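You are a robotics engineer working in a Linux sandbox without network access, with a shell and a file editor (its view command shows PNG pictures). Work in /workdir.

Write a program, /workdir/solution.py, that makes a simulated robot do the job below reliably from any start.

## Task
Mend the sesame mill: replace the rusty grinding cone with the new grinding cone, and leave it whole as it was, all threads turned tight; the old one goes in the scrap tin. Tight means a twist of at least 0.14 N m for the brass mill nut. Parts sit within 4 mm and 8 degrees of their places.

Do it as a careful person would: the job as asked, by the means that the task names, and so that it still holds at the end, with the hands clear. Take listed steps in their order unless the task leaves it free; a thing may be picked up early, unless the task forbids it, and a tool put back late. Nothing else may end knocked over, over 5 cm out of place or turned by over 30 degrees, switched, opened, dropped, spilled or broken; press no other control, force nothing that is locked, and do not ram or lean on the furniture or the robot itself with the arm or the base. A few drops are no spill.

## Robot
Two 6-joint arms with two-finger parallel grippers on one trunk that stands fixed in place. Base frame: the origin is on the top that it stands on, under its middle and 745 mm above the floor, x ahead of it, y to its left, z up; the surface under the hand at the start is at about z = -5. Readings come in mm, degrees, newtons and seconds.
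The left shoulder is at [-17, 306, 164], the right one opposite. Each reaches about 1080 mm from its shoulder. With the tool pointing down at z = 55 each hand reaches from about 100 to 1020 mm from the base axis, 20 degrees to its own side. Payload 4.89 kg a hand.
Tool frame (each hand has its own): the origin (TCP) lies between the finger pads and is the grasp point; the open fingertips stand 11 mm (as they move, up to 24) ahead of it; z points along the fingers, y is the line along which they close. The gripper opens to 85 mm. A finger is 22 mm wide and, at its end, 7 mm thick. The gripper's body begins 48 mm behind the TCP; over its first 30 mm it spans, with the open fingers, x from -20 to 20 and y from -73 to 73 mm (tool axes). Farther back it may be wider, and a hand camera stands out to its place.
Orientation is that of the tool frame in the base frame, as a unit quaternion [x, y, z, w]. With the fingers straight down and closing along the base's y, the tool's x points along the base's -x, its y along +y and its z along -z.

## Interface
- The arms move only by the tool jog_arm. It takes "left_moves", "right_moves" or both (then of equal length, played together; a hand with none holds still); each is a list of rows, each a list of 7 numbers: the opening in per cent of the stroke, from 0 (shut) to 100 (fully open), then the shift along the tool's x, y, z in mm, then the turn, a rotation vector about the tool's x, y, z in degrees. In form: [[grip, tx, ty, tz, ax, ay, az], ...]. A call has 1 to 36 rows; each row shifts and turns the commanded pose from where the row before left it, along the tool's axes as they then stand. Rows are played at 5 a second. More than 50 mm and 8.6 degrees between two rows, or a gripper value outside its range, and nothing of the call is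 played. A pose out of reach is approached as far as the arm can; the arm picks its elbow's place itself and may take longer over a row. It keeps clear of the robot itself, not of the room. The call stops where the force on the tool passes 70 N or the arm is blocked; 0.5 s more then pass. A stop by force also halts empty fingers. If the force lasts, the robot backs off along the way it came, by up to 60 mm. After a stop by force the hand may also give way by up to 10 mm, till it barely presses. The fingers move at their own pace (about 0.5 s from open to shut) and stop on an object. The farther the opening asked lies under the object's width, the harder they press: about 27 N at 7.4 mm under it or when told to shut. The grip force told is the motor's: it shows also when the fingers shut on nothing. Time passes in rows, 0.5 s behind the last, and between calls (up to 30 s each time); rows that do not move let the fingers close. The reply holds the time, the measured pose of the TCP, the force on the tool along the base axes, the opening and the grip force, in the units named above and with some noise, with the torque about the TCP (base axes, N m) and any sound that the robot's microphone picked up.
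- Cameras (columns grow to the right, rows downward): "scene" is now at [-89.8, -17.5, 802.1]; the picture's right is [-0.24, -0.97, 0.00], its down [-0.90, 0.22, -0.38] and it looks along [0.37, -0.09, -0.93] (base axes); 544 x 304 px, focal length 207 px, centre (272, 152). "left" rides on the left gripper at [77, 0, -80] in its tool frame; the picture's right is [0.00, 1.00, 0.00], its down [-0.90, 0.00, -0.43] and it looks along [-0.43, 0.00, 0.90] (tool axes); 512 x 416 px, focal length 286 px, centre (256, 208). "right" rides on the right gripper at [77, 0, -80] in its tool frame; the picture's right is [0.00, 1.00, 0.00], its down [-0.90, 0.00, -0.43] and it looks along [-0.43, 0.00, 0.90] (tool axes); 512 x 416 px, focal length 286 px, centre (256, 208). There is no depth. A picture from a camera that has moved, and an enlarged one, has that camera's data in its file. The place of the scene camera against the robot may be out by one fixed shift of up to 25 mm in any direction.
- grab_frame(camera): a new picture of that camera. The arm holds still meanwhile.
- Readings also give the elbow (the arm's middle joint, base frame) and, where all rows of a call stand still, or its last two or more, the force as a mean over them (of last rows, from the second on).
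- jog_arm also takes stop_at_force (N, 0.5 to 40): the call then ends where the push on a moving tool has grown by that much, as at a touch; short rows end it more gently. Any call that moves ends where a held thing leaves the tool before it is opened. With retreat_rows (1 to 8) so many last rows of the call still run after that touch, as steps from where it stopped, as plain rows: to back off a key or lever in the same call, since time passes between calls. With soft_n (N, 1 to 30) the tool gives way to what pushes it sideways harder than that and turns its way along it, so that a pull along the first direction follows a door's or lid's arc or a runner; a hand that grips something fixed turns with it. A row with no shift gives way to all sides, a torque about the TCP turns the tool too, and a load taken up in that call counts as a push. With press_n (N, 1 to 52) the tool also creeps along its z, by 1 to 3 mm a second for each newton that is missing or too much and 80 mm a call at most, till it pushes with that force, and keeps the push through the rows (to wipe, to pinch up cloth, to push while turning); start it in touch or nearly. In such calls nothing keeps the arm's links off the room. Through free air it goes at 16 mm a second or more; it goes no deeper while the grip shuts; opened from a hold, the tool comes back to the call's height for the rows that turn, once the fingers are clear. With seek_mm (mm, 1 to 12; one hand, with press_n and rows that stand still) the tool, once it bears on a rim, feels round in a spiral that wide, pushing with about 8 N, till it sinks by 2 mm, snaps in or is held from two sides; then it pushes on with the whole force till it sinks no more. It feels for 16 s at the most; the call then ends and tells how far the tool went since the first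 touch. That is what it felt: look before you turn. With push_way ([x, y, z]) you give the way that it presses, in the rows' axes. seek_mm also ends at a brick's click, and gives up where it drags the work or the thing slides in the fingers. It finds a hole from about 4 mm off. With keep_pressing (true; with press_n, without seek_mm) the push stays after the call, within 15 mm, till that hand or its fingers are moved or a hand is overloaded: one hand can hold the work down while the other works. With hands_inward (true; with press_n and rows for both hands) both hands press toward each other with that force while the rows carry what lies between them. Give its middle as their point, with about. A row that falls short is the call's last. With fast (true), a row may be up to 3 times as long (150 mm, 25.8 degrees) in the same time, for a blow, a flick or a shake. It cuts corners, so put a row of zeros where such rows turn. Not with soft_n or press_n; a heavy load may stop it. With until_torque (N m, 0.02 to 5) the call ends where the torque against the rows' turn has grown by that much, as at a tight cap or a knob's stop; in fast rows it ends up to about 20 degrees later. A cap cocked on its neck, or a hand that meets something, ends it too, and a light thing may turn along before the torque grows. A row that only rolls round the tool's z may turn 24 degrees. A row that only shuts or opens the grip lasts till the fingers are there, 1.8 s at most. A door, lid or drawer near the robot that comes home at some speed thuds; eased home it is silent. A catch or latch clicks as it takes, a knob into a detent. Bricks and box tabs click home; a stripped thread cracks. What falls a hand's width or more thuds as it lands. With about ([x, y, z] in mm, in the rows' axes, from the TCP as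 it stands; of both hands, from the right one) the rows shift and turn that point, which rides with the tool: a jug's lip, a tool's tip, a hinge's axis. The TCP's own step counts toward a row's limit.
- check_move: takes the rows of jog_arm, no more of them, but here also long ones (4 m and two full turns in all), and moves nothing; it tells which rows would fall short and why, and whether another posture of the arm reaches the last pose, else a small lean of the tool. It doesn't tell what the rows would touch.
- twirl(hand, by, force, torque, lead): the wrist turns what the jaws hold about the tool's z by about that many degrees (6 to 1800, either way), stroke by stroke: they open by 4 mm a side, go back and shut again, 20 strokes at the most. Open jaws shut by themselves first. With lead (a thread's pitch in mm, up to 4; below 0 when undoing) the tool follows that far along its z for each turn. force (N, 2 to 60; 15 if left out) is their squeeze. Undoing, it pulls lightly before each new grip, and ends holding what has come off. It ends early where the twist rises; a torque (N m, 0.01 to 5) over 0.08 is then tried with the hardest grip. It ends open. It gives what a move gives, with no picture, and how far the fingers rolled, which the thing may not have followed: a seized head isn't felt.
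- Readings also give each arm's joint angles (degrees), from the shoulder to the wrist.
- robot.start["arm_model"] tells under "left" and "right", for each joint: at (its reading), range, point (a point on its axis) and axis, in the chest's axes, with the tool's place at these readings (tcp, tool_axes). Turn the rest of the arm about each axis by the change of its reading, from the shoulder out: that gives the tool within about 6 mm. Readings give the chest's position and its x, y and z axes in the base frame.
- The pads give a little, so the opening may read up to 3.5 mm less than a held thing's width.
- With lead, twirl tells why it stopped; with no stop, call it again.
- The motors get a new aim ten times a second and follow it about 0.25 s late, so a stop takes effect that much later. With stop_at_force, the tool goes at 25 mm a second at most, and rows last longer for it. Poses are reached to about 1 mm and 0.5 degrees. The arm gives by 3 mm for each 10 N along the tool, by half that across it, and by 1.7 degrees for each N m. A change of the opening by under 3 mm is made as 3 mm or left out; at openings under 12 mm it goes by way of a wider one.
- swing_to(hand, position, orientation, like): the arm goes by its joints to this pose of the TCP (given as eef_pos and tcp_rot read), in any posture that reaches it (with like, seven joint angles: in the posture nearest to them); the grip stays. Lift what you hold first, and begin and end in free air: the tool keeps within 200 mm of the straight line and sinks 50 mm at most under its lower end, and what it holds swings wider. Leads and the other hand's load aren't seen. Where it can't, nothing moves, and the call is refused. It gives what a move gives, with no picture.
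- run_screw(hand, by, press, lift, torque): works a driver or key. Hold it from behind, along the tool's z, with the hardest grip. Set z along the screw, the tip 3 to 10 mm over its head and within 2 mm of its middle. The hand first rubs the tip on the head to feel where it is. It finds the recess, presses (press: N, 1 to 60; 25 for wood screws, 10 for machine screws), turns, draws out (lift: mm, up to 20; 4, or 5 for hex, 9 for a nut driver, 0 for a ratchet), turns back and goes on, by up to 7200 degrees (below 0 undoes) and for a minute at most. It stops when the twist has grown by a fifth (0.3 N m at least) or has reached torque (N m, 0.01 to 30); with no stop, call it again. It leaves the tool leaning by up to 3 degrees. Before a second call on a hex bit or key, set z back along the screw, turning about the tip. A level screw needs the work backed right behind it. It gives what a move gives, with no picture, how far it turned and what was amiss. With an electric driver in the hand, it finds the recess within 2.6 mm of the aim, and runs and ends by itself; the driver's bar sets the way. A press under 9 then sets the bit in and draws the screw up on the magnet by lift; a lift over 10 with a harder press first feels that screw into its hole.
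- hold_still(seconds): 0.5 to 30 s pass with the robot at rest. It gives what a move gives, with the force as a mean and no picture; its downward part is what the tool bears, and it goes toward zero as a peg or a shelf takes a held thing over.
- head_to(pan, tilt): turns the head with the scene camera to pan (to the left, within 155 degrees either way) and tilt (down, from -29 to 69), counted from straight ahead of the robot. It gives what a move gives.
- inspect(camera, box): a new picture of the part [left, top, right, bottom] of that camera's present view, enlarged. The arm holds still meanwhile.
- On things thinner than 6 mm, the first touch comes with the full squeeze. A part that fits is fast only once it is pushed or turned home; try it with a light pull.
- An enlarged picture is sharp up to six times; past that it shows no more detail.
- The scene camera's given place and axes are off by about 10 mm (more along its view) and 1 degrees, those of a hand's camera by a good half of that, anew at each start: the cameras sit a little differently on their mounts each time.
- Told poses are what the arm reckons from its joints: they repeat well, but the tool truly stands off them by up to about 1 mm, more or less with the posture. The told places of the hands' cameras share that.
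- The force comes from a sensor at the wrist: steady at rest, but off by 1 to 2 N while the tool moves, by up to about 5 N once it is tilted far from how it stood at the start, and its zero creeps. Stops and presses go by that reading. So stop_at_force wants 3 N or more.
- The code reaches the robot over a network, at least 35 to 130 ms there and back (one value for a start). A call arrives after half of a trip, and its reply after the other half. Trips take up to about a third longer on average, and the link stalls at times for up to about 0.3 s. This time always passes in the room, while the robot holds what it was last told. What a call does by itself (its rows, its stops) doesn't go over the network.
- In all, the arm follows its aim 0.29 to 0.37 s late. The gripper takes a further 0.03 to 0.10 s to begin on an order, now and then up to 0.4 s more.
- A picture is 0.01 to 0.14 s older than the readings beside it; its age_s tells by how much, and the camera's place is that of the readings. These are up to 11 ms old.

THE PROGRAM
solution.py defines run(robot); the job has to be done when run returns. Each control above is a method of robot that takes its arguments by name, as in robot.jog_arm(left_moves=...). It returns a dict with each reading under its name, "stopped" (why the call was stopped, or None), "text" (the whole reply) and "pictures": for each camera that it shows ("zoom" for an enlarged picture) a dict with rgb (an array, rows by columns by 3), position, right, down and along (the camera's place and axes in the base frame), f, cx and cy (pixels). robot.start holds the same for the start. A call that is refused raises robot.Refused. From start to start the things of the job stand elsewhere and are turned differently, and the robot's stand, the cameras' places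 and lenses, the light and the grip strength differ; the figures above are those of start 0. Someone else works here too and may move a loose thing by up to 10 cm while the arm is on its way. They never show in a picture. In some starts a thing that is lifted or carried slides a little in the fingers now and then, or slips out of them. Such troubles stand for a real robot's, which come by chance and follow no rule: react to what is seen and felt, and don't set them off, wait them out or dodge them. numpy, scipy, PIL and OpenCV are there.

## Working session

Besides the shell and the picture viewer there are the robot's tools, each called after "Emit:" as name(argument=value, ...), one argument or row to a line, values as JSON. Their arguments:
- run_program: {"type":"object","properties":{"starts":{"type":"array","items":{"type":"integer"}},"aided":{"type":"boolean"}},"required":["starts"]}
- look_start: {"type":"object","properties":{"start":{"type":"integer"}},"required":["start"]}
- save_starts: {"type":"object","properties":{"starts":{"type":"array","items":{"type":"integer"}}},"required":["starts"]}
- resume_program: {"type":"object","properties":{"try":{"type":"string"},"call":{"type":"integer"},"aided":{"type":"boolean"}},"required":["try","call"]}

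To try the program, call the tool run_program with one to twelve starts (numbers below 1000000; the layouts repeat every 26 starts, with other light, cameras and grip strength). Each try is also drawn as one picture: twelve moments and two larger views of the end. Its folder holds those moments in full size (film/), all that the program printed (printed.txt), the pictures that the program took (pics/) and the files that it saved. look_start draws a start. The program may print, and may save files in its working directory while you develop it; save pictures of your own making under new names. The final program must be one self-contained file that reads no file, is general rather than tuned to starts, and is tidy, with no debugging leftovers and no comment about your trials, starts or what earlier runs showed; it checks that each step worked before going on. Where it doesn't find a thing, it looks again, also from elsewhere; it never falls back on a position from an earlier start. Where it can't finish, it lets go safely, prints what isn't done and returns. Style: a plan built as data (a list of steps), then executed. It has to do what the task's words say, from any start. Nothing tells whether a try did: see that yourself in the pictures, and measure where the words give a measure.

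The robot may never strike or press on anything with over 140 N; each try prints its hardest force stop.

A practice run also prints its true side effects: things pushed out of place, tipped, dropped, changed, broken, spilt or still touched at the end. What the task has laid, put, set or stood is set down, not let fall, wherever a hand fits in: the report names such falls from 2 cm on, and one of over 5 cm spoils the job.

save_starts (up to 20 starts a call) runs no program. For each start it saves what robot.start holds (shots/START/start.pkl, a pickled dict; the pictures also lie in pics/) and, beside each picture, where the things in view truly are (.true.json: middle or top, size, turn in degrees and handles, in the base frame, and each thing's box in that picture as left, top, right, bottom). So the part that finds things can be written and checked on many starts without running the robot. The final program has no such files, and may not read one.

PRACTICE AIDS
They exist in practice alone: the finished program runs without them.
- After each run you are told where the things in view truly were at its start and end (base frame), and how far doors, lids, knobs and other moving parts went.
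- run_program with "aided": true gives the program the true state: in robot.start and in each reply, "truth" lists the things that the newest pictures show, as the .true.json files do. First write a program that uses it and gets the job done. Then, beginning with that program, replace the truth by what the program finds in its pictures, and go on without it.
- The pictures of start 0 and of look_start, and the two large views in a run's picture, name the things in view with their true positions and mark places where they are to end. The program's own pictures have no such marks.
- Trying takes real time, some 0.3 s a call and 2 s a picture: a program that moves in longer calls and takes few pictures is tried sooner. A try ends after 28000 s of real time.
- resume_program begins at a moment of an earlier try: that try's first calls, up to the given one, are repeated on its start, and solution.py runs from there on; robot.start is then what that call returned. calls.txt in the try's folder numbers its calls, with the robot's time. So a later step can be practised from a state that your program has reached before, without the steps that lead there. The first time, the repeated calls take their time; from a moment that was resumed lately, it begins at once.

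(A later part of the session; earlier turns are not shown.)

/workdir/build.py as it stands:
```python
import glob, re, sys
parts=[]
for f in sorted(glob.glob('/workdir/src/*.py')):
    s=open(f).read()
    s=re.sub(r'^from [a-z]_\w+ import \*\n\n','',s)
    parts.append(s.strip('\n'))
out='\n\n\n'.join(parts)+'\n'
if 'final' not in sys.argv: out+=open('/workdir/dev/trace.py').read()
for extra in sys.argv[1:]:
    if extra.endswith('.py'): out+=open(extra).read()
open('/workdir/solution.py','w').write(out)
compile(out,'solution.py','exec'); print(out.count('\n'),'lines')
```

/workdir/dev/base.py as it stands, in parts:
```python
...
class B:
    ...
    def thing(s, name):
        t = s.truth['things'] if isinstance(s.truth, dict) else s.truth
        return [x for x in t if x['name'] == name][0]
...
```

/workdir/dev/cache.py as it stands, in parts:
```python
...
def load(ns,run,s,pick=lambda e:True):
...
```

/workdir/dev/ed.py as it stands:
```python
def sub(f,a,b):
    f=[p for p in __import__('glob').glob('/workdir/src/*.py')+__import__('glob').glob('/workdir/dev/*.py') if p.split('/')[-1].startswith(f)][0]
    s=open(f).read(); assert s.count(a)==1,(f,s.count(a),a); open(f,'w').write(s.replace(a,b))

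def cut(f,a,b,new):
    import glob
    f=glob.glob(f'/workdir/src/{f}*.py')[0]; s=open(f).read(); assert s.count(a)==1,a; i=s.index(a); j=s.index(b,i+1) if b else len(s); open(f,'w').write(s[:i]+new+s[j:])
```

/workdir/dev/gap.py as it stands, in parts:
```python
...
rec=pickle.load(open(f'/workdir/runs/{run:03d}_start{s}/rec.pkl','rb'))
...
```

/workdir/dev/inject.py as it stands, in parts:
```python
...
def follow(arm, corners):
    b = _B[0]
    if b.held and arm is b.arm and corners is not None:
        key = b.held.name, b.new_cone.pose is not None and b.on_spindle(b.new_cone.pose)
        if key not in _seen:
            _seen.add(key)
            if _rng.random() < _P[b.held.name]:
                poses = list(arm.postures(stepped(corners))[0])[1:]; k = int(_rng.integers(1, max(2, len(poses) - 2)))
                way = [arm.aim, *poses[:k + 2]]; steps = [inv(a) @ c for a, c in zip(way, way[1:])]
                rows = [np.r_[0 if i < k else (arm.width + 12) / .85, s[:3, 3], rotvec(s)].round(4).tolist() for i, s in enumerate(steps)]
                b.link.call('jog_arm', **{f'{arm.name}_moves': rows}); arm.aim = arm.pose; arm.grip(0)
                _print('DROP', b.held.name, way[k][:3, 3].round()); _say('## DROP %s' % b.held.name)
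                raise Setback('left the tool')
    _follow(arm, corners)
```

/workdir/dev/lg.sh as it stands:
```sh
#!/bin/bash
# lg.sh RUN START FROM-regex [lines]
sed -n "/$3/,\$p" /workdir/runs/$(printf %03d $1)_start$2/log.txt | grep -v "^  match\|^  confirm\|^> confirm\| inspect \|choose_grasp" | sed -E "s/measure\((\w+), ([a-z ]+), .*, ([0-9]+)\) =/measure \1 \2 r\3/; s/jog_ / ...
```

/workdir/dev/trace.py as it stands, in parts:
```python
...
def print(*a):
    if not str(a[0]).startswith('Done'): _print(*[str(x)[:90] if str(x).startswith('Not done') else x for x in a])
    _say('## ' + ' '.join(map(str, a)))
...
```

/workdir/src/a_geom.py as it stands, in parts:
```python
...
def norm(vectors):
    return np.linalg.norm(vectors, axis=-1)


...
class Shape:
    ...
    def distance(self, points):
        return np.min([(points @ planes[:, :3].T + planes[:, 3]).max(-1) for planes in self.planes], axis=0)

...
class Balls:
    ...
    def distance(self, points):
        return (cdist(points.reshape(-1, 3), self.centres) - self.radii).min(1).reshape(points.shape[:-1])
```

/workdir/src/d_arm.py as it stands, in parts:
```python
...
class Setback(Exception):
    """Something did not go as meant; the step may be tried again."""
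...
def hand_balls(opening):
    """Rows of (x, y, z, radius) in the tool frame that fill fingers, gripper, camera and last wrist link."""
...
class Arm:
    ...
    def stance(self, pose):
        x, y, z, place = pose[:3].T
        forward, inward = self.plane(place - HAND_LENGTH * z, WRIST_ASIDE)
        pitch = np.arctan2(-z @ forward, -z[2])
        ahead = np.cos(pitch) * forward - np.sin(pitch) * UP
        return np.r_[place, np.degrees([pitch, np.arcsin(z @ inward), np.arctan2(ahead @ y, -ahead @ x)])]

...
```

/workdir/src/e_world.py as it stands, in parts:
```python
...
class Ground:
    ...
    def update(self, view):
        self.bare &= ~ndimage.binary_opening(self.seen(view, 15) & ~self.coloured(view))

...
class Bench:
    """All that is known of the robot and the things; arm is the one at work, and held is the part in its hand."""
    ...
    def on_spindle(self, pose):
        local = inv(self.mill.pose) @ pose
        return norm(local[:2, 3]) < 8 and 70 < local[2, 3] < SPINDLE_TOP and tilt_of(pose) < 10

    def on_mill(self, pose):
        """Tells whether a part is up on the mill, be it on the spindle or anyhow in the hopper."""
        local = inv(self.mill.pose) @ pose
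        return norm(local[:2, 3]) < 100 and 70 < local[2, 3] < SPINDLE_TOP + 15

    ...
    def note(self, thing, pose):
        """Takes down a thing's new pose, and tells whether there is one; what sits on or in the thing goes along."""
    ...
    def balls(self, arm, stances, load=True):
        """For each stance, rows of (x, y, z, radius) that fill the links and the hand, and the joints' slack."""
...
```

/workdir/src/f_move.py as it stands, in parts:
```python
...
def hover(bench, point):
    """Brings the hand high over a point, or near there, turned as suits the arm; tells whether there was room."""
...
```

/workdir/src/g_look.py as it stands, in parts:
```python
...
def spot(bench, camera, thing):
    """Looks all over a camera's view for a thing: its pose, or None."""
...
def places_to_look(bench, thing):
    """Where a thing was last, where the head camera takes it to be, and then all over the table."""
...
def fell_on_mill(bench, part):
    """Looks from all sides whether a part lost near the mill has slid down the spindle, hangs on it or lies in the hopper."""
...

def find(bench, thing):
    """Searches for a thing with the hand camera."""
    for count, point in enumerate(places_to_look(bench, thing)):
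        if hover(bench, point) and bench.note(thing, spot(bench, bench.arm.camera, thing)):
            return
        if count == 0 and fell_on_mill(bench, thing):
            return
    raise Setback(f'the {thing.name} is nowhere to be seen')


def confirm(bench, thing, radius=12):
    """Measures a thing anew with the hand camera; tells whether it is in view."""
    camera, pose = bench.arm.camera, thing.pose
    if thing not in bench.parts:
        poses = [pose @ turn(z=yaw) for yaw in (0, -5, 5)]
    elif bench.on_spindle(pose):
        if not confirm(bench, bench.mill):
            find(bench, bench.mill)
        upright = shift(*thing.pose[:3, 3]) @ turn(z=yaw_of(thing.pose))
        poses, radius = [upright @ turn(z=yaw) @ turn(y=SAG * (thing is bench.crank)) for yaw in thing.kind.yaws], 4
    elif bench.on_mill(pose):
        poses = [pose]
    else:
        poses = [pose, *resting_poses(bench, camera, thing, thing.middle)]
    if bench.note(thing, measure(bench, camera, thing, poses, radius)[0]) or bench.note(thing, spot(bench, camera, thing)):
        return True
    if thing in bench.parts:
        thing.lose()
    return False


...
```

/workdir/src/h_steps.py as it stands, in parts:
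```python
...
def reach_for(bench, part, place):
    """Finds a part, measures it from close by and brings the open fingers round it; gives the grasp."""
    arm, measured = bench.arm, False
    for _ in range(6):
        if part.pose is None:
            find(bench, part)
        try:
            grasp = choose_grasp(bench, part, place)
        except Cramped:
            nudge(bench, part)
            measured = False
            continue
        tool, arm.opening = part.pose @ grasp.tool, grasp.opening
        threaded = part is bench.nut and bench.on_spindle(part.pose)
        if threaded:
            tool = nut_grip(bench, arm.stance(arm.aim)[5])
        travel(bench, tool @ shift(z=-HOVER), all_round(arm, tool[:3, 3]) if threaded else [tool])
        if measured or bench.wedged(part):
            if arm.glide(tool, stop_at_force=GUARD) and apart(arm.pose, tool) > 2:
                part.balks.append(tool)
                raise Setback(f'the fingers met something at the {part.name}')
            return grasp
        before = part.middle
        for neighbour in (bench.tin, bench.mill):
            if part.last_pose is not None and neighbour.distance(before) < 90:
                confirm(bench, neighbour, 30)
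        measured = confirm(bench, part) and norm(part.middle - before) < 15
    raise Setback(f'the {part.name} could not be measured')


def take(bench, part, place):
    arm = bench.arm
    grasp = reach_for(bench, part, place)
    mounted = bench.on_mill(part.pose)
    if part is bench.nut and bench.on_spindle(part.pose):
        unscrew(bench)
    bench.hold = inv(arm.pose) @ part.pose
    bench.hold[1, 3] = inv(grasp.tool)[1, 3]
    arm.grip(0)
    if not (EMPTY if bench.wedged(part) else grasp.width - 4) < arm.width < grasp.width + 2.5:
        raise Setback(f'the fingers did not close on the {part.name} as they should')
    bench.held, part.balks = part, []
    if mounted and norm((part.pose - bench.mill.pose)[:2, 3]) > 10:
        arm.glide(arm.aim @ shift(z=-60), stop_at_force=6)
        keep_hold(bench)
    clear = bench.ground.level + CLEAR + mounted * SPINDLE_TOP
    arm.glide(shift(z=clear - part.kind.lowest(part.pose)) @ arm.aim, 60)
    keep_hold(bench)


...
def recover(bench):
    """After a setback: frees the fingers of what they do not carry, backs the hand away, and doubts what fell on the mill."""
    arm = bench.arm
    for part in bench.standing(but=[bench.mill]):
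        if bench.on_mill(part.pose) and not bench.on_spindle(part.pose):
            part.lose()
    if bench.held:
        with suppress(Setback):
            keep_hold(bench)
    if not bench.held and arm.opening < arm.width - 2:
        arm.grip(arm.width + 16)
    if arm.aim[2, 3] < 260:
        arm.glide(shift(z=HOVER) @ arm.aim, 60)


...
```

```bash
cd /workdir && python - <<'E'
import sys; sys.path.insert(0,'/workdir/dev')
from ed import *
sub('h_','''        for neighbour in (bench.tin, bench.mill):
            if part.last_pose is not None and neighbour.distance(before) < 90:
                confirm(bench, neighbour, 30)
''','')
cut('g_','def find(','def confirm(','''def find(bench, thing):
    """Searches for a thing with the hand camera; the light tin may have been shifted by a part that lies by it."""
    for count, point in enumerate(places_to_look(bench, thing)):
        pose = spot(bench, bench.arm.camera, thing) if hover(bench, point) else None
        if pose is not None and thing in bench.parts and bench.tin.distance(pose[:3, 3]) < 120:
            confirm(bench, bench.tin, 30)
        if bench.note(thing, pose) or count == 0 and fell_on_mill(bench, thing):
            return
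    raise Setback(f'the {thing.name} is nowhere to be seen')


''')
sub('h_','''        raise Setback(f'the fingers did not close on''','''        part.balks.append(arm.aim)
        raise Setback(f'the fingers did not close on''')
sub('h_','''    """After a setback: frees the fingers of what they do not carry, backs the hand away, and doubts what fell on the mill."""''','''    """After a setback: doubts parts that may have shifted, frees the fingers of what they do not carry, and backs away."""''')
sub('h_','''        if bench.on_mill(part.pose) and not bench.on_spindle(part.pose):
''','''        if (part.balks or bench.on_mill(part.pose)) and not bench.on_spindle(part.pose):
''')
E
sed -i 's/_SEED = 2; _P = .*/_SEED = 3; _P = {"nut": .35, "crank": .35, "rusty cone": .4, "new cone": .4}/; s/way = \[arm.aim, \*poses\[:k + 2\]\];/poses = [p for a, c in zip([arm.aim, *poses], poses) for p in divided(a, c, 49, 8.5)]; way = [arm.aim, *poses[:k + 2]];/' dev/inject.py; python build.py dev/inject.py
```

```text
2098 lines
```

Emit:
run_program(
  starts=[0,1,5,7,11,14,15,22,25],
  aided=true,
)

```text
start 0: the program ran to its end; ended at 720 s after 390 calls; force stops 0; side effects: none; picture: runs/036_start0/film.png
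truly, at the start (base frame, mm): sesame mill middle [238.0, -258.0, 95.0], turned 89.0 degrees; new grinding cone middle [17.0, -183.0, 45.0], turned -70.0 degrees; mill crank middle [240.0, -215.0, 183.0], turned 89.0 degrees; brass mill nut middle [238.0, -258.0, 187.0], turned 89.0 degrees; rusty grinding cone middle [238.0, -258.0, 129.0], turned 89.0 degrees; scrap tin top [290.0, 25.0, -1.0], turned 53.0 degrees
truly, at the end (base frame, mm): sesame mill middle [238.0, -258.0, 95.0], turned 89.0 degrees; new grinding cone middle [238.0, -258.0, 129.0], turned -91.0 degrees; mill crank middle [239.0, -215.0, 183.0], turned 89.0 degrees; brass mill nut middle [238.0, -258.0, 187.0], turned 85.0 degrees; rusty grinding cone middle [301.0, 33.0, 49.0], turned -126.0 degrees; scrap tin top [290.0, 25.0, -1.0], turned 54.0 degrees; scrap tin middle [290.0, 25.0, 10.0], turned 54.0 degrees
DROP nut [ 239. -258.  270.]
Setback: left the tool.
DROP rusty cone [290. -30. 172.]
Setback: left the tool.
The nut is tight: 0.23 N m.
calls 390 cpu 108

start 1: the program ran to its end; ended at 622 s after 347 calls; force stops 0; side effects: none; picture: runs/036_start1/film.png
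truly, at the start (base frame, mm): sesame mill middle [243.0, 110.0, 97.0], turned -32.0 degrees; new grinding cone middle [273.0, -101.0, 47.0], turned 35.0 degrees; mill crank middle [280.0, 87.0, 185.0], turned -32.0 degrees; brass mill nut middle [243.0, 110.0, 189.0], turned -32.0 degrees; rusty grinding cone middle [244.0, 110.0, 130.0], turned -32.0 degrees; scrap tin top [25.0, -173.0, 1.0], turned -93.0 degrees; sesame mill leaflet middle [486.0, 325.0, 130.0], turned -93.0 degrees
truly, at the end (base frame, mm): sesame mill middle [243.0, 110.0, 97.0], turned -32.0 degrees; new grinding cone middle [243.0, 110.0, 130.0], turned 58.0 degrees; mill crank middle [281.0, 87.0, 185.0], turned -32.0 degrees; brass mill nut middle [243.0, 110.0, 189.0], turned 145.0 degrees; rusty grinding cone middle [20.0, -160.0, 51.0], turned -63.0 degrees; scrap tin top [25.0, -173.0, 1.0], turned -93.0 degrees; scrap tin middle [25.0, -173.0, 12.0], turned -93.0 degrees
DROP nut [ 390. -220.  200.]
Setback: left the tool.
The nut is tight: 0.23 N m.
calls 347 cpu 101

start 5: the program ran to its end; ended at 680 s after 379 calls; force stops 0; side effects: none; picture: runs/036_start5/film.png
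truly, at the start (base frame, mm): sesame mill middle [206.0, 41.0, 90.0], turned -72.0 degrees; new grinding cone middle [351.0, -100.0, 40.0], turned -176.0 degrees; mill crank middle [220.0, 0.0, 178.0], turned -72.0 degrees; brass mill nut middle [206.0, 41.0, 182.0], turned -72.0 degrees; rusty grinding cone middle [206.0, 41.0, 124.0], turned -72.0 degrees; scrap tin top [132.0, -185.0, -6.0], turned -102.0 degrees; sesame mill leaflet middle [450.0, 271.0, 123.0], turned -94.0 degrees; shed crock middle [557.0, -576.0, 66.0], turned -87.0 degrees
truly, at the end (base frame, mm): sesame mill middle [206.0, 41.0, 90.0], turned -72.0 degrees; new grinding cone middle [207.0, 41.0, 124.0], turned -162.0 degrees; mill crank middle [221.0, 0.0, 178.0], turned -72.0 degrees; brass mill nut middle [206.0, 41.0, 182.0], turned -164.0 degrees; rusty grinding cone middle [134.0, -198.0, 44.0], turned -102.0 degrees; scrap tin top [132.0, -185.0, -6.0], turned -102.0 degrees; scrap tin middle [132.0, -185.0, 5.0], turned -102.0 degrees
DROP crank [ 415. -294.   79.]
Setback: left the tool.
The nut is tight: 0.23 N m.
calls 379 cpu 106

start 7: the program ran to its end; ended at 928 s after 489 calls; force stops 0; side effects: none; picture: runs/036_start7/film.png
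truly, at the start (base frame, mm): sesame mill middle [206.0, 224.0, 92.0], turned -145.0 degrees; new grinding cone middle [191.0, -120.0, 42.0], turned 10.0 degrees; mill crank middle [171.0, 198.0, 180.0], turned -145.0 degrees; brass mill nut middle [206.0, 224.0, 184.0], turned -145.0 degrees; rusty grinding cone middle [206.0, 224.0, 125.0], turned -145.0 degrees; scrap tin top [48.0, -158.0, -4.0], turned -64.0 degrees; sesame mill leaflet middle [444.0, 242.0, 125.0], turned -95.0 degrees
truly, at the end (base frame, mm): sesame mill middle [206.0, 224.0, 92.0], turned -145.0 degrees; new grinding cone middle [207.0, 223.0, 126.0], turned 125.0 degrees; mill crank middle [171.0, 198.0, 180.0], turned -145.0 degrees; brass mill nut middle [206.0, 224.0, 184.0], turned -164.0 degrees; rusty grinding cone middle [48.0, -145.0, 46.0], turned -154.0 degrees; scrap tin top [48.0, -158.0, -4.0], turned -64.0 degrees; scrap tin middle [48.0, -158.0, 7.0], turned -64.0 degrees
DROP crank [355. -53. 212.]
Setback: left the tool.
DROP rusty cone [  57. -165.  200.]
Setback: left the tool.
DROP new cone [203. 155. 280.]
Setback: left the tool.
DROP crank [279. 112. 214.]
Setback: left the tool.
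The nut is tight: 0.22 N m.
calls 489 cpu 181

start 11: the program ran to its end; ended at 288 s after 132 calls; force stops 0; side effects: none; picture: runs/036_start11/film.png
truly, at the start (base frame, mm): sesame mill middle [209.0, 183.0, 94.0], turned -55.0 degrees; new grinding cone middle [275.0, -48.0, 45.0], turned -98.0 degrees; mill crank middle [234.0, 147.0, 182.0], turned -55.0 degrees; brass mill nut middle [209.0, 183.0, 187.0], turned -55.0 degrees; rusty grinding cone middle [209.0, 183.0, 128.0], turned -55.0 degrees; scrap tin top [89.0, -185.0, -1.0], turned -108.0 degrees; sesame mill leaflet middle [486.0, 365.0, 127.0], turned -93.0 degrees
truly, at the end (base frame, mm): sesame mill middle [209.0, 183.0, 94.0], turned -55.0 degrees; new grinding cone middle [275.0, -48.0, 45.0], turned -98.0 degrees; mill crank middle [234.0, 147.0, 182.0], turned -55.0 degrees; brass mill nut middle [634.0, 119.0, 3.0], turned -167.0 degrees; rusty grinding cone middle [209.0, 182.0, 128.0], turned -55.0 degrees; scrap tin top [89.0, -185.0, -1.0], turned -108.0 degrees; sesame mill leaflet middle [486.0, 365.0, 127.0], turned -93.0 degrees
DROP nut [419. -55. 230.]
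Setback: left the tool.
Setback: the hand has no room to take the nut.
Setback: the hand has no room to take the nut.
Setback: the hand has no room to take the nut.
Setback: the hand has no room to take the nut.
Setback: the hand has no room to take the nut.
Setback: the hand has no room to take the nut.
Setback: the hand has no room to take the nut.
Setback: the hand has no room to take the nut.
Setback: the hand has no room to take the nut.
Not done: unscrew the nut and lay it aside; lift off the crank and lay it aside; put the r
calls 132 cpu 60

start 14: the program ran to its end; ended at 831 s after 452 calls; force stops 0; side effects: none; picture: runs/036_start14/film.png
truly, at the start (base frame, mm): sesame mill middle [244.0, 197.0, 92.0], turned -142.0 degrees; new grinding cone middle [181.0, -67.0, 42.0], turned 144.0 degrees; mill crank middle [210.0, 170.0, 180.0], turned -142.0 degrees; brass mill nut middle [244.0, 197.0, 184.0], turned -142.0 degrees; rusty grinding cone middle [244.0, 197.0, 125.0], turned -142.0 degrees; scrap tin top [19.0, -154.0, -4.0], turned -80.0 degrees; sesame mill leaflet middle [500.0, 195.0, 125.0], turned -92.0 degrees
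truly, at the end (base frame, mm): sesame mill middle [244.0, 197.0, 92.0], turned -142.0 degrees; new grinding cone middle [244.0, 197.0, 125.0], turned 127.0 degrees; mill crank middle [209.0, 171.0, 180.0], turned -143.0 degrees; brass mill nut middle [244.0, 197.0, 184.0], turned -70.0 degrees; rusty grinding cone middle [16.0, -167.0, 46.0], turned -140.0 degrees; scrap tin top [19.0, -154.0, -4.0], turned -80.0 degrees; scrap tin middle [19.0, -154.0, 7.0], turned -80.0 degrees
DROP nut [269. 118. 249.]
Setback: left the tool.
DROP crank [ 315. -116.  130.]
Setback: left the tool.
DROP new cone [187. -35. 145.]
Setback: left the tool.
DROP crank [ 355. -159.  110.]
Setback: left the tool.
DROP nut [372. -52. 118.]
Setback: left the tool.
The nut is tight: 0.23 N m.
calls 452 cpu 154

start 15: the program ran to its end; ended at 643 s after 335 calls; force stops 0; side effects: none; picture: runs/036_start15/film.png
truly, at the start (base frame, mm): sesame mill middle [220.0, 219.0, 95.0], turned -74.0 degrees; new grinding cone middle [193.0, -51.0, 46.0], turned 108.0 degrees; mill crank middle [232.0, 177.0, 184.0], turned -74.0 degrees; brass mill nut middle [220.0, 219.0, 188.0], turned -74.0 degrees; rusty grinding cone middle [220.0, 219.0, 129.0], turned -74.0 degrees; scrap tin top [94.0, -205.0, 0.0], turned -73.0 degrees
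truly, at the end (base frame, mm): sesame mill middle [220.0, 219.0, 95.0], turned -74.0 degrees; new grinding cone middle [220.0, 218.0, 129.0], turned 106.0 degrees; mill crank middle [232.0, 177.0, 184.0], turned -74.0 degrees; brass mill nut middle [220.0, 219.0, 188.0], turned -45.0 degrees; rusty grinding cone middle [96.0, -193.0, 50.0], turned -73.0 degrees; scrap tin middle [94.0, -205.0, 11.0], turned -73.0 degrees
DROP crank [309. 162. 199.]
Setback: left the tool.
The nut is tight: 0.22 N m.
calls 335 cpu 110

start 22: the program ran to its end; ended at 1108 s after 544 calls; force stops 0; side effects: none; picture: runs/036_start22/film.png
truly, at the start (base frame, mm): sesame mill middle [146.0, 156.0, 93.0], turned -72.0 degrees; new grinding cone middle [100.0, -195.0, 43.0], turned -120.0 degrees; mill crank middle [159.0, 114.0, 181.0], turned -72.0 degrees; brass mill nut middle [146.0, 156.0, 185.0], turned -72.0 degrees; rusty grinding cone middle [146.0, 155.0, 126.0], turned -72.0 degrees; scrap tin top [180.0, -67.0, -3.0], turned -25.0 degrees; sesame mill leaflet middle [391.0, 354.0, 126.0], turned -98.0 degrees
truly, at the end (base frame, mm): sesame mill middle [145.0, 156.0, 93.0], turned -72.0 degrees; new grinding cone middle [145.0, 155.0, 126.0], turned -162.0 degrees; mill crank middle [159.0, 114.0, 181.0], turned -72.0 degrees; brass mill nut middle [145.0, 156.0, 185.0], turned -53.0 degrees; rusty grinding cone middle [171.0, -58.0, 47.0], turned -84.0 degrees; scrap tin top [180.0, -67.0, -3.0], turned -25.0 degrees; scrap tin middle [180.0, -67.0, 8.0], turned -25.0 degrees
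DROP new cone [ 115. -192.  122.]
Setback: left the tool.
Setback: the new cone is nowhere to be seen.
Setback: the new cone is nowhere to be seen.
The nut is tight: 0.24 N m.
calls 544 cpu 358

start 25: the program ran to its end; ended at 1311 s after 536 calls; force stops 0; side effects: none; picture: runs/036_start25/film.png
truly, at the start (base frame, mm): sesame mill middle [176.0, 100.0, 93.0], turned -154.0 degrees; new grinding cone middle [313.0, -91.0, 44.0], turned -122.0 degrees; mill crank middle [137.0, 81.0, 181.0], turned -154.0 degrees; brass mill nut middle [176.0, 100.0, 186.0], turned -154.0 degrees; rusty grinding cone middle [176.0, 100.0, 127.0], turned -154.0 degrees; scrap tin top [163.0, -219.0, -2.0], turned -86.0 degrees; shed crock middle [599.0, -419.0, 70.0], turned -85.0 degrees; sesame mill leaflet middle [504.0, 274.0, 126.0], turned -91.0 degrees
truly, at the end (base frame, mm): sesame mill middle [176.0, 100.0, 93.0], turned -154.0 degrees; new grinding cone middle [176.0, 100.0, 127.0], turned -154.0 degrees; mill crank middle [212.0, 261.0, 9.0], turned -115.0 degrees; brass mill nut middle [330.0, -235.0, 2.0], turned -173.0 degrees; rusty grinding cone middle [170.0, -230.0, 48.0], turned -175.0 degrees; scrap tin top [163.0, -219.0, -2.0], turned -86.0 degrees; sesame mill leaflet middle [504.0, 274.0, 126.0], turned -91.0 degrees
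DROP crank [215. 132. 270.]
Setback: left the tool.
Setback: the crank could not be measured.
Setback: the crank could not be measured.
Setback: the crank could not be measured.
Setback: the crank could not be measured.
Setback: the crank could not be measured.
Setback: the crank could not be measured.
Setback: the crank could not be measured.
Setback: the crank could not be measured.
Setback: the crank could not be measured.
Not done: fit the crank; set the nut on the spindle; turn the nut tight; see that the rust
calls 536 cpu 624
```

```bash
cd /workdir && dev/lg.sh 36 25 "DROP crank" 64 130 | grep -v "^ #.* g0 \|grab_fr" | tail -32; grep -n "choose_grasp" runs/036_start25/log.txt | tail -3; echo; grep "TRUE new" runs/036_start22/log.txt | sed -n 1,9p; dev/lg.sh 36 22 "DROP new" 2000 130 | grep "spot\|##" | uniq -c | head -30
```

```text
> reach_for(crank,on the mill)
> find(crank)
> travel((200.22 118.91 300.00 y-161.2 t180.0)
 measure left crank r35 [(211.55 309.29 9.75 y-115.6 t83.7),0.68]
 spot(left,crank) = (211.55 309.29 9.75 y-115.6 t83.7)
> travel((215.74 312.52 100.89 y-79.5 t160.0)
> find(crank)
> travel((321.55 309.29 300.00 y-84.8 t180.0)
 measure left crank r35 [(209.66 309.44 9.25 y-115.6 t83.7),0.84]
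 spot(left,crank) = (209.66 309.44 9.25 y-115.6 t83.7)
> travel((213.88 312.87 100.89 y-79.2 t160.0)
> find(crank)
> travel((319.66 309.44 300.00 y-84.7 t180.0)
 measure left crank r35 [(209.80 309.44 9.13 y-115.6 t83.7),0.84]
 spot(left,crank) = (209.80 309.44 9.13 y-115.6 t83.7)
> travel((214.00 312.84 100.89 y-79.2 t160.0)
> find(crank)
> travel((319.80 309.44 300.00 y-84.7 t180.0)
 measure left crank r35 [None,0.31]
 measure left crank r35 [(209.91 309.59 9.02 y-115.6 t83.7),0.83]
 spot(left,crank) = (209.91 309.59 9.02 y-115.6 t83.7)
> travel((214.13 313.06 100.89 y-79.1 t160.0)
> find(crank)
> travel((319.91 309.59 300.00 y-84.7 t180.0)
 measure left crank r35 [(210.03 309.24 9.46 y-115.7 t83.8),0.84]
 spot(left,crank) = (210.03 309.24 9.46 y-115.7 t83.8)
> travel((214.25 312.55 100.89 y-79.4 t160.0)
> find(crank)
> travel((320.03 309.24 300.00 y-84.7 t180.0)
 measure left crank r35 [(209.75 309.50 9.27 y-115.7 t83.8),0.84]
 spot(left,crank) = (209.75 309.50 9.27 y-115.7 t83.8)
> travel((213.93 312.92 100.89 y-79.2 t160.0)
346:  choose_grasp(new cone, on the mill) = [(0.00 0.00 84.00 y22.5 t180.0) ..4]
422:  choose_grasp(crank, on the mill) = [(0.00 0.00 26.53 y-0.0 t180.0) ..4]
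432:  choose_grasp(crank, on the mill) = [(0.00 0.00 26.53 y-0.0 t180.0) ..4]

          TRUE new grinding cone ([100.0, -195.0, 43.0], -120.0, 0)
          TRUE new grinding cone ([100.0, -195.0, 88.0], -120.0, 0)
          TRUE new grinding cone ([85.0, -293.0, 12.0], 6.0, 99)
          TRUE new grinding cone ([85.0, -294.0, 31.0], 6.0, 99)
          TRUE new grinding cone ([353.0, -219.0, 61.0], 32.0, 102)
          TRUE new grinding cone ([352.0, -219.0, 60.0], 32.0, 102)
          TRUE new grinding cone ([351.0, -220.0, 20.0], 32.0, 102)
          TRUE new grinding cone ([352.0, -219.0, 19.0], 32.0, 102)
          TRUE new grinding cone ([353.0, -220.0, 14.0], 32.0, 101)
      1 ## DROP new cone
      1 ## Setback: left the tool.
      1  spot(right,new cone) = None
      1  spot(scene,new cone) = (85.35 -243.24 20.05 y161.0 t99.1)
      3  spot(right,new cone) = None
      1  spot(scene,new cone) = (85.33 -243.20 20.16 y161.0 t99.2)
      3  spot(right,new cone) = None
      1  spot(scene,new cone) = None
      3  spot(right,new cone) = None
      1  spot(scene,new cone) = (85.32 -243.22 20.12 y161.1 t99.2)
      3  spot(right,new cone) = None
      1  spot(scene,new cone) = (85.51 -243.40 19.82 y160.7 t99.2)
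      2  spot(right,new cone) = None
      1 ## Setback: the new cone is nowhere to be seen.
      1  spot(right,new cone) = None
      1  spot(scene,new cone) = (85.34 -243.29 19.93 y161.0 t99.1)
      3  spot(right,new cone) = None
      1  spot(scene,new cone) = (85.35 -243.21 20.13 y161.0 t99.2)
      3  spot(right,new cone) = None
      1  spot(scene,new cone) = None
      3  spot(right,new cone) = None
      1  spot(scene,new cone) = (85.23 -243.12 20.44 y161.2 t99.2)
      3  spot(right,new cone) = None
      1  spot(scene,new cone) = (85.50 -243.43 19.75 y160.9 t99.2)
      2  spot(right,new cone) = None
      1 ## Setback: the new cone is nowhere to be seen.
      1  spot(right,new cone) = (81.83 -243.49 21.11 y161.2 t98.7)
      1 ## Done: fit the new cone.
      1 ## Done: fit the crank.
      1 ## Done: set the nut on the spindle.
```

```bash
cd /workdir && dev/lg.sh 36 25 "DROP crank" 64 190 | sed -n 3,24p; grep "TRUE mill crank" runs/036_start25/log.txt | tail -4; dev/lg.sh 36 22 "DROP new" 30 130 | grep -v "^ #.* g0 "; cat dev/rp.py
```

```text
> recover()
> take(crank,on the mill)
> reach_for(crank,on the mill)
> find(crank)
> travel((200.22 118.91 300.00 y-161.2 t180.0)
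 #188 t338.7 l2 g0  [200.4,118.9,300.1] F[0.2,-0.1,0.1] M[0.03,0.03,-0.02] w0.0 f25.0 r59.7  
 #189 grab_frame {'camera': 'left'} 
 measure left crank r35 [(211.55 309.29 9.75 y-115.6 t83.7),0.68]
 spot(left,crank) = (211.55 309.29 9.75 y-115.6 t83.7)
> travel((215.74 312.52 100.89 y-79.5 t160.0)
 #191 t355.8 l27 g0  [215.1,312.3,101.0] F[-0.6,-0.2,0.5] M[0.06,-0.09,-0.06] w0.0 f24.9 r89.6  
 #192 t357.4 l4 g0 {'stop_at_force': 6} [208.2,311.1,79.6] F[-0.4,-0.1,0.5] M[0.06,-0.06,-0.04] w0.0 f24.3 r89.6  ["left hand out of reach,approached as far as the arm can: row 1 (row 1: the
 #193 t358.9 l4 g0  [234.7,316.6,155.0] F[-0.7,0.0,0.3] M[0.02,-0.1,-0.06] w0.0 f24.6 r89.5  
> find(crank)
> travel((321.55 309.29 300.00 y-84.8 t180.0)
 #194 t360.9 l6 g0  [321.6,309.7,299.9] F[-0.2,0.1,0.3] M[-0.01,-0.01,-0.01] w0.0 f23.9 r89.8  
 #195 grab_frame {'camera': 'left'} 
 measure left crank r35 [(209.66 309.44 9.25 y-115.6 t83.7),0.84]
 spot(left,crank) = (209.66 309.44 9.25 y-115.6 t83.7)
> travel((213.88 312.87 100.89 y-79.2 t160.0)
 #197 t374.7 l7 g0  [213.6,312.8,101.0] F[-0.4,-0.1,0.8] M[0.04,-0.1,-0.04] w0.0 f24.6 r89.9  
 #198 t376.1 l4 g0 {'stop_at_force': 6} [208.3,311.8,85.6] F[-0.4,0.1,0.8] M[0.03,-0.08,-0.05] w0.0 f24.3 r89.9  ["left hand out of reach,approached as far as the arm can: row 1 (row 1: the 
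          TRUE mill crank ([293.0, 252.0, 16.0], 120.0, 0)
          TRUE mill crank ([293.0, 252.0, 60.0], 120.0, 0)
          TRUE mill crank ([207.0, 244.0, 20.0], -99.0, 90)
          TRUE mill crank ([212.0, 261.0, 9.0], -115.0, 83)
## DROP new cone
## Setback: left the tool.
> recover()
> take(new cone,on the mill)
> reach_for(new cone,on the mill)
> find(new cone)
> travel((142.53 -83.65 300.00 y-96.6 t180.0)
 #168 grab_frame {'camera': 'right'} 
 measure right new cone r35 [None,0.19]
 spot(right,new cone) = None
 measure scene new cone r35 [(85.35 -243.24 20.05 y161.0 t99.1),0.70]
 spot(scene,new cone) = (85.35 -243.24 20.05 y161.0 t99.1)
> travel((277.78 -122.22 300.00 y-117.5 t180.0)
 #176 grab_frame {'camera': 'right'} 
 measure right new cone r35 [None,0.06]
 measure right new cone r35 [None,0.07]
 spot(right,new cone) = None
> travel((0.00 -90.00 300.00 y-73.2 t180.0)
 #180 grab_frame {'camera': 'right'} 
 measure right new cone r35 [None,0.00]
 measure right new cone r35 [None,0.05]
 measure right new cone r35 [None,0.05]
 spot(right,new cone) = None
> travel((200.00 0.00 300.00 y-96.1 t180.0)
 #185 grab_frame {'camera': 'right'} 
"""offline replay: ns, bench, ev = replay(run_dir, upto, current=False); ev lists (call no, view, shape, poses, args, result) of every match"""
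import sys, pickle, glob, os, cv2, numpy as np, re, io, contextlib
from PIL import Image
def rundir(r,s=None): return sorted(glob.glob(f'/workdir/runs/{int(r):03d}_start{"*" if s is None else s}'))[0]
def unpack(rep):
    rep=dict(rep); rep['pictures']={k:{**p,'rgb':cv2.imdecode(p['rgb'],1)} for k,p in rep['pictures'].items()}; return rep
class End(BaseException): pass
class Fake:
    class Refused(Exception): pass
    def __init__(s,rec,upto): s.rec=rec; s.n=0; s.upto=upto; s.start=unpack(rec[0][2])
    def __getattr__(s,name):
        def call(**k):
            if s.n>=min(s.upto,len(s.rec)-1): raise End()
            s.n+=1; nm,k0,rep=s.rec[s.n]
            if nm!=name: print('diverged at',s.n,nm,name); raise End()
            if isinstance(rep,str): raise s.Refused(rep)
            return unpack(rep)
        return call
def source():
    return '\n\n'.join(re.sub(r'^from [a-z]_\w+ import \*\n\n','',open(f).read()) for f in sorted(glob.glob('/workdir/src/*.py')))
def replay(d,upto=10**9,current=False,each=None):
    src=source() if current else open(d+'/solution.py').read().split('# ---- development only')[0]
    full=open(d+'/solution.py').read().split('# ---- development only')
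    src+=''.join('\n#'+x for x in full[2:])
    ns={'print':lambda *a:None,'_print':lambda *a:None,'_say':lambda *a:None}; exec(compile(src,'sol','exec'),ns); rob=Fake(pickle.load(open(d+'/rec.pkl','rb')),upto); ev=[]; views={}; B=[]
    m=ns['match']
    def match(view,shape,poses,*a,**k):
        r=m(view,shape,poses,*a,**k); ev.append(dict(n=view.n,view=view,shape=shape,poses=poses,args=a,res=r,err=view.camera.error.copy()))
        if each: each(ns,ev.pop())
        return r
    ns['match']=match; pic=ns['Bench'].picture
    def picture(b,*a,**k):
        if not B: B.append(b)
        v=pic(b,*a,**k); v.n=rob.n; views[0 if each else rob.n]=v; return v
    ns['Bench'].picture=picture
    try: ns['run'](rob)
    except End: pass
    ns['match']=m
    return ns,B[0],ev,views
def draw(view,items,k=1,text=''):
    im=cv2.resize(view.rgb,None,fx=k,fy=k,interpolation=cv2.INTER_CUBIC if k>1 else cv2.INTER_AREA)
    for j,(shape,pose) in enumerate(items):
        _,px,_=view.outline(shape,pose)
        for u,v in (px+.5)*k-.5: cv2.circle(im,(int(round(u)),int(round(v))),1,[(0,255,0),(255,0,255),(0,255,255),(255,0,0)][j%4],-1)
    cv2.putText(im,text,(5,15),0,.5,(255,0,0),1)
    return im
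def drawev(e,k=1,tag=''):
    v=e['view']; old=v.camera.error; v.camera.error=e['err']; im=draw(v,[(e['shape'],e['res'][0])],k,f"{tag}#{e['n']} {e['res'][1]:.2f}"); v.camera.error=old; return im
def sheet(ims,n,path='/tmp/m.png'):
    h=max(i.shape[0] for i in ims); w=max(i.shape[1] for i in ims)
    W=np.zeros((h*((len(ims)+n-1)//n),w*min(n,len(ims)),3),np.uint8)
    for k,i in enumerate(ims): W[k//n*h:k//n*h+i.shape[0],k%n*w:k%n*w+i.shape[1]]=i
    Image.fromarray(W).save(path)
if __name__=='__main__':
    mode=sys.argv[1]; d=rundir(sys.argv[2],sys.argv[3]); N=[int(x) for x in sys.argv[4:]]; k=1 if len(N)<=6 else .75
    if mode=='raw':
        rec=pickle.load(open(d+'/rec.pkl','rb')); ims=[]
        for n in N:
            im=cv2.resize(list(unpack(rec[n][2])['pictures'].values())[0]['rgb'],None,fx=k,fy=k,interpolation=cv2.INTER_AREA); cv2.putText(im,f'#{n}',(5,15),0,.5,(255,0,0),1); ims.append(im)
    else:
        ns,b,ev,views=replay(d,max(N),mode=='cur'); ims=[drawev(e,k) for e in ev if e['n'] in N]
    sheet(ims,3 if k==1 else 4)
```

```bash
cd /workdir && grep "#192 " runs/036_start25/log.txt | cut -c150-700; grep -h "out of reach" runs/03[1-6]*/log.txt | grep -o "(row [0-9]*: [^)]*)" | sed 's/row [0-9]*//' | sort | uniq -c; grep -c "out of reach" runs/03[1-6]*/log.txt | grep -v ":0"
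```

```text
each, approached as far as the arm can: row 1 (row 1: the arm would meet the robot's body; short by 18.0 mm and 0.0 degrees)"]
      1 (: the arm would meet the robot's body; short by 12.0 mm and 0.0 degrees)
      1 (: the arm would meet the robot's body; short by 18.0 mm and 0.0 degrees)
      1 (: the arm would meet the robot's body; short by 20.0 mm and 0.0 degrees)
     15 (: the arm would meet the robot's body; short by 21.0 mm and 0.0 degrees)
     11 (: the arm would meet the robot's body; short by 22.0 mm and 0.0 degrees)
     19 (: the arm would meet the robot's body; short by 23.0 mm and 0.0 degrees)
      7 (: the arm would meet the robot's body; short by 24.0 mm and 0.0 degrees)
runs/036_start22/log.txt:1
runs/036_start25/log.txt:54
```

```bash
cd /workdir && cat dev/gap.py; python dev/gap.py 36 25 192 198; grep "out of reach" runs/036_start22/log.txt | cut -c1-400
```

```text
"""gap.py RUN START calls...: model gaps with the true poses"""
import sys,pickle; sys.path.insert(0,'/workdir/dev')
from why import *
run,s=int(sys.argv[1]),int(sys.argv[2]); calls=list(map(int,sys.argv[3:]))
rec=pickle.load(open(f'/workdir/runs/{run:03d}_start{s}/rec.pkl','rb'))
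class R: start={**rec[0][2],'pictures':{k:{**p,'rgb':cv2.imdecode(p['rgb'],1)} for k,p in rec[0][2]['pictures'].items()}}
N=globals(); b=Bench(R); T={}
for i,(name,k,rep) in enumerate(rec):
    if not isinstance(rep,dict): continue
    b.link.readings.update({a:v for a,v in rep.items() if a!='pictures'}); t=rep.get('truth')
    for x in (t['things'] if isinstance(t,dict) else t or []): T[x['name']]=x
    if i in calls:
        z=T['sesame mill']['centre'][2]-99.5; b.ground.level=z
        for n,kk in {'mill':'sesame mill','scrap tin':'scrap tin','leaflet':'sesame mill leaflet','new cone':'new grinding cone','rusty cone':'rusty grinding cone','crank':'mill crank'}.items():
            if kk in T:
                t=T[kk]; c=t.get('centre',t.get('top')); a=turn(z=t['yaw']); K=KINDS[n]
                b.things[n].pose=shift(c[0],c[1],z)@a if n in('leaflet','mill','scrap tin') else shift(*(c-apply(a,K.shape.middle)))@a
        arm=b.idle if 'left_moves' in k else b.arm; st=arm.stance(arm.pose)[None]; arm.opening=arm.width
        print(i,st[0],rep[arm.name+'_joint angles'],'elbow',rep[arm.name+'_elbow'],show(gaps(N,b,arm,st,b.obstacles(arm)),45))
        print('   ',b.balls(arm,st)[0][0,-11:].round(0).astype(int).tolist()); print('   ',[l for l in rep['text'].split('\n') if 'lean' in l or 'touch' in l])
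192 [208. 311.  80.  20.   0. -90.] [-10.7, -33.5, 0.0, 150.3, 96.6, 89.9, 89.6] elbow [-169.0, 369.9, 518.8] self 32@0/1 b3 joint 19@0/1 b0
    [[-155, 298, 519, 68], [-169, 370, 519, 68], [-100, 383, 483, 50], [-45, 393, 455, 50], [10, 403, 426, 50], [65, 414, 398, 50], [120, 424, 370, 50], [182, 443, 337, 58], [185, 377, 341, 52], [187, 307, 345, 56], [244, 318, 324, 52]]
    []
198 [208. 312.  86.  20.   0. -90.] [-11.1, -34.4, 0.0, 149.7, 95.2, 89.8, 89.9] elbow [-174.0, 366.9, 515.2] self 30@0/1 b3 joint 21@0/1 b0
    [[-160, 295, 515, 68], [-174, 367, 515, 68], [-105, 380, 481, 50], [-49, 391, 454, 50], [6, 402, 428, 50], [62, 413, 401, 50], [118, 424, 374, 50], [181, 444, 343, 58], [185, 378, 347, 52], [187, 308, 351, 56], [244, 319, 330, 52]]
    []
     #331 t721.9 jog_ r4 g0  [84.7, -307.6, 39.7] F[2.8, -0.9, -9.7] M[0.07, 0.38, -0.27] w23.9 f33.2 r148.7  ["right hand out of reach, approached as far as the arm can: row 3 (row 3: the arm would meet the robot's body; short by 12.0 mm and 0.0 degrees)"]
```

```bash
cd /workdir && python dev/gap.py 36 22 329 330 331 332 | grep "^[0-9]"; sed -n '/#328 /,/#334 /p' runs/036_start22/log.txt | grep "#3" | cut -c1-200; python - <<'E'
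import pickle,glob
out=[]
for f in sorted(glob.glob('/workdir/runs/03[0-6]*/rec.pkl')):
    R=pickle.load(open(f,'rb')); m=max((abs(r[2][h+'_joint angles'][3]),h,r[2][h+'_eef_pos']) for r in R if isinstance(r[2],dict) for h in ('left','right') if h+'_joint angles' in r[2]); out.append((m,f.split('/')[-2]))
for o in sorted(out)[::-1][:8]: print(o)
E
```

```text
329 [  85. -307.   21.   30.  -22.  149.] [55.2, -14.7, 0.0, 156.8, 112.1, 111.8, 149.4] elbow [-7.2, -505.1, 574.8] new cone -8@0/1 b42 self 24@0/1 b0 joint 6@0/1 b0 table 3@0/1 b36
330 [  85. -307.   21.   30.  -22.  149.] [55.0, -15.3, 0.0, 157.0, 112.2, 111.7, 149.0] elbow [-10.0, -508.0, 574.0] new cone -8@0/1 b42 self 25@0/1 b0 joint 6@0/1 b0 table 2@0/1 b36
331 [  85. -308.   40.   29.  -22.  149.] [54.8, -20.5, 0.0, 155.5, 105.8, 111.7, 148.7] elbow [-32.0, -538.0, 562.0] new cone -8@0/1 b42 self 17@0/1 b0 joint 9@0/1 b0 table 20@0/1 b36
     #328 t715.3 jog_ r2 g45  [81.7, -260.3, 86.7] F[4.2, 0.4, 0.9] M[-0.01, 0.48, -0.31] w38.0 f0.0 r155.2  
     #329 t719.2 jog_ r4 g45 {'stop_at_force': 10.0} [85.0, -306.8, 21.3] F[4.3, 0.7, 1.5] M[0.02, 0.51, -0.33] w38.0 f0.0 r149.4  
     #330 t720.6 jog_ r2 g0  [84.9, -306.8, 21.4] F[4.6, 0.5, 1.3] M[-0.03, 0.54, -0.36] w23.9 f33.1 r149.0  
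     #331 t721.9 jog_ r4 g0  [84.7, -307.6, 39.7] F[2.8, -0.9, -9.7] M[0.07, 0.38, -0.27] w23.9 f33.2 r148.7  ["right hand out of reach, approached as far as the arm can: row 3 (row 3: the arm would m
     #332 inspect {'camera': 'right', 'box': [43, 76, 444, 402]} 
     #333 inspect {'camera': 'right', 'box': [0, 0, 494, 402]} 
     #334 t728.2 jog_ r17 g0  [359.5, -230.9, 70.5] F[4.2, 0.3, -2.3] M[-0.15, 0.43, -0.31] w23.9 f33.1 r98.9  
((159.1, 'left', [224.1, 283.7, 33.3]), '035_start6')
((158.7, 'right', [309.2, -365.2, 23.0]), '035_start3')
((157.0, 'right', [84.9, -306.8, 21.4]), '036_start22')
((156.9, 'right', [261.7, -125.0, 93.4]), '034_start14')
((156.8, 'left', [317.0, 467.7, 36.9]), '034_start2')
((156.2, 'left', [-129.8, 219.1, 20.7]), '031_start211')
((155.6, 'right', [111.9, -90.5, 24.5]), '035_start22')
((155.5, 'right', [173.9, -164.7, 23.4]), '035_start12')Traceback (most recent call last):
  File "/workdir/dev/gap.py", line 19, in <module>
    print(i,st[0],rep[arm.name+'_joint angles'],'elbow',rep[arm.name+'_elbow'],show(gaps(N,b,arm,st,b.obstacles(arm)),45))
                  ~~~^^^^^^^^^^^^^^^^^^^^^^^^^^
KeyError: 'right_joint angles'
```

```bash
cd /workdir && cat > /tmp/sg.py <<'E'
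import sys,pickle,glob; sys.path.insert(0,'/workdir/dev')
from why import *
out=[]
for f in sorted(glob.glob('/workdir/runs/03[0-6]*/rec.pkl')+glob.glob('/workdir/runs/02[7-9]*/rec.pkl')):
    rec=pickle.load(open(f,'rb'))
    class R: start={**rec[0][2],'pictures':{k:{**p,'rgb':cv2.imdecode(p['rgb'],1)} for k,p in rec[0][2]['pictures'].items()}}
    b=Bench(R); best=(999,)
    for i,(name,k,rep) in enumerate(rec):
        if name=='jog_arm' and isinstance(rep,dict):
            b.link.readings.update({a:v for a,v in rep.items() if a!='pictures'}); arm=b.idle if 'left_moves' in k else b.arm; st=arm.stance(arm.pose)[None]; arm.opening=arm.width
            L,H,_=b.balls(arm,st); d=norm(H[0,:,None,:3]-L[0,:14,:3])-H[0,:,None,3]-L[0,:14,3]
            best=min(best,(round(d.min()),i,tuple(map(int,np.unravel_index(d.argmin(),d.shape))),str(st[0]),"robot's body" in rep['text']))
    out.append((best,f.split('/')[-2]))
for o in sorted(out)[:22]: print(o)
print(len(out),len(hand_balls(0)))
E
python /tmp/sg.py
```

```text
((0, 119, (7, 4), '[313. 325. 135.  55.  31. -21.]', True), '028_start4')
((17, 331, (8, 0), '[  85. -308.   40.   29.  -22.  149.]', True), '036_start22')
((30, 198, (7, 3), '[208. 312.  86.  20.   0. -90.]', True), '036_start25')
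((31, 306, (21, 4), '[314. 371.  22.  50.  26. -20.]', False), '029_start6')
((42, 329, (21, 3), '[ 309. -365.   68.    0.    0.   15.]', False), '035_start3')
((45, 160, (6, 4), '[261. 214. 195.  33.  33. -40.]', False), '033_start9')
((50, 157, (21, 2), '[238. 273.  85.  14.  -3.  11.]', False), '031_start211')
((50, 196, (6, 4), '[  91. -157.  127.   39.   24. -153.]', False), '029_start10')
((55, 193, (15, 8), '[ 160. -136.   61.   51.   38.   25.]', False), '035_start22')
((61, 191, (15, 3), '[229. 302. 106.  20.   0.  90.]', False), '035_start6')
((62, 207, (21, 2), '[234. 252.  78.   7.  -6.  29.]', False), '028_start1')
((63, 187, (21, 3), '[  57. -164.   80.   15.    2.    9.]', False), '036_start7')
((65, 169, (21, 2), '[ 101. -192.   76.   13.   -7.  -28.]', False), '034_start22')
((67, 167, (21, 3), '[  92. -161.   88.   14.    5.   17.]', False), '035_start19')
((68, 156, (21, 2), '[  96. -189.   86.   13.   -7.  -30.]', False), '036_start15')
((68, 169, (21, 3), '[  92. -162.   92.   14.    4.   17.]', False), '034_start19')
((69, 157, (21, 3), '[  16. -166.   85.   15.    1.    4.]', False), '034_start14')
((69, 161, (21, 3), '[ 174. -165.   68.    0.    0.   -6.]', False), '035_start12')
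((69, 173, (21, 3), '[  17. -166.   85.   15.    1.    5.]', False), '036_start14')
((72, 166, (21, 2), '[  84. -178.   88.   14.   -5.  -18.]', False), '031_start218')
((74, 464, (8, 3), '[200. 509. 300.   0.   0.  90.]', False), '029_start20')
((78, 151, (21, 3), '[  85. -152.   87.   15.    3.   12.]', False), '031_start210')
79 23
```

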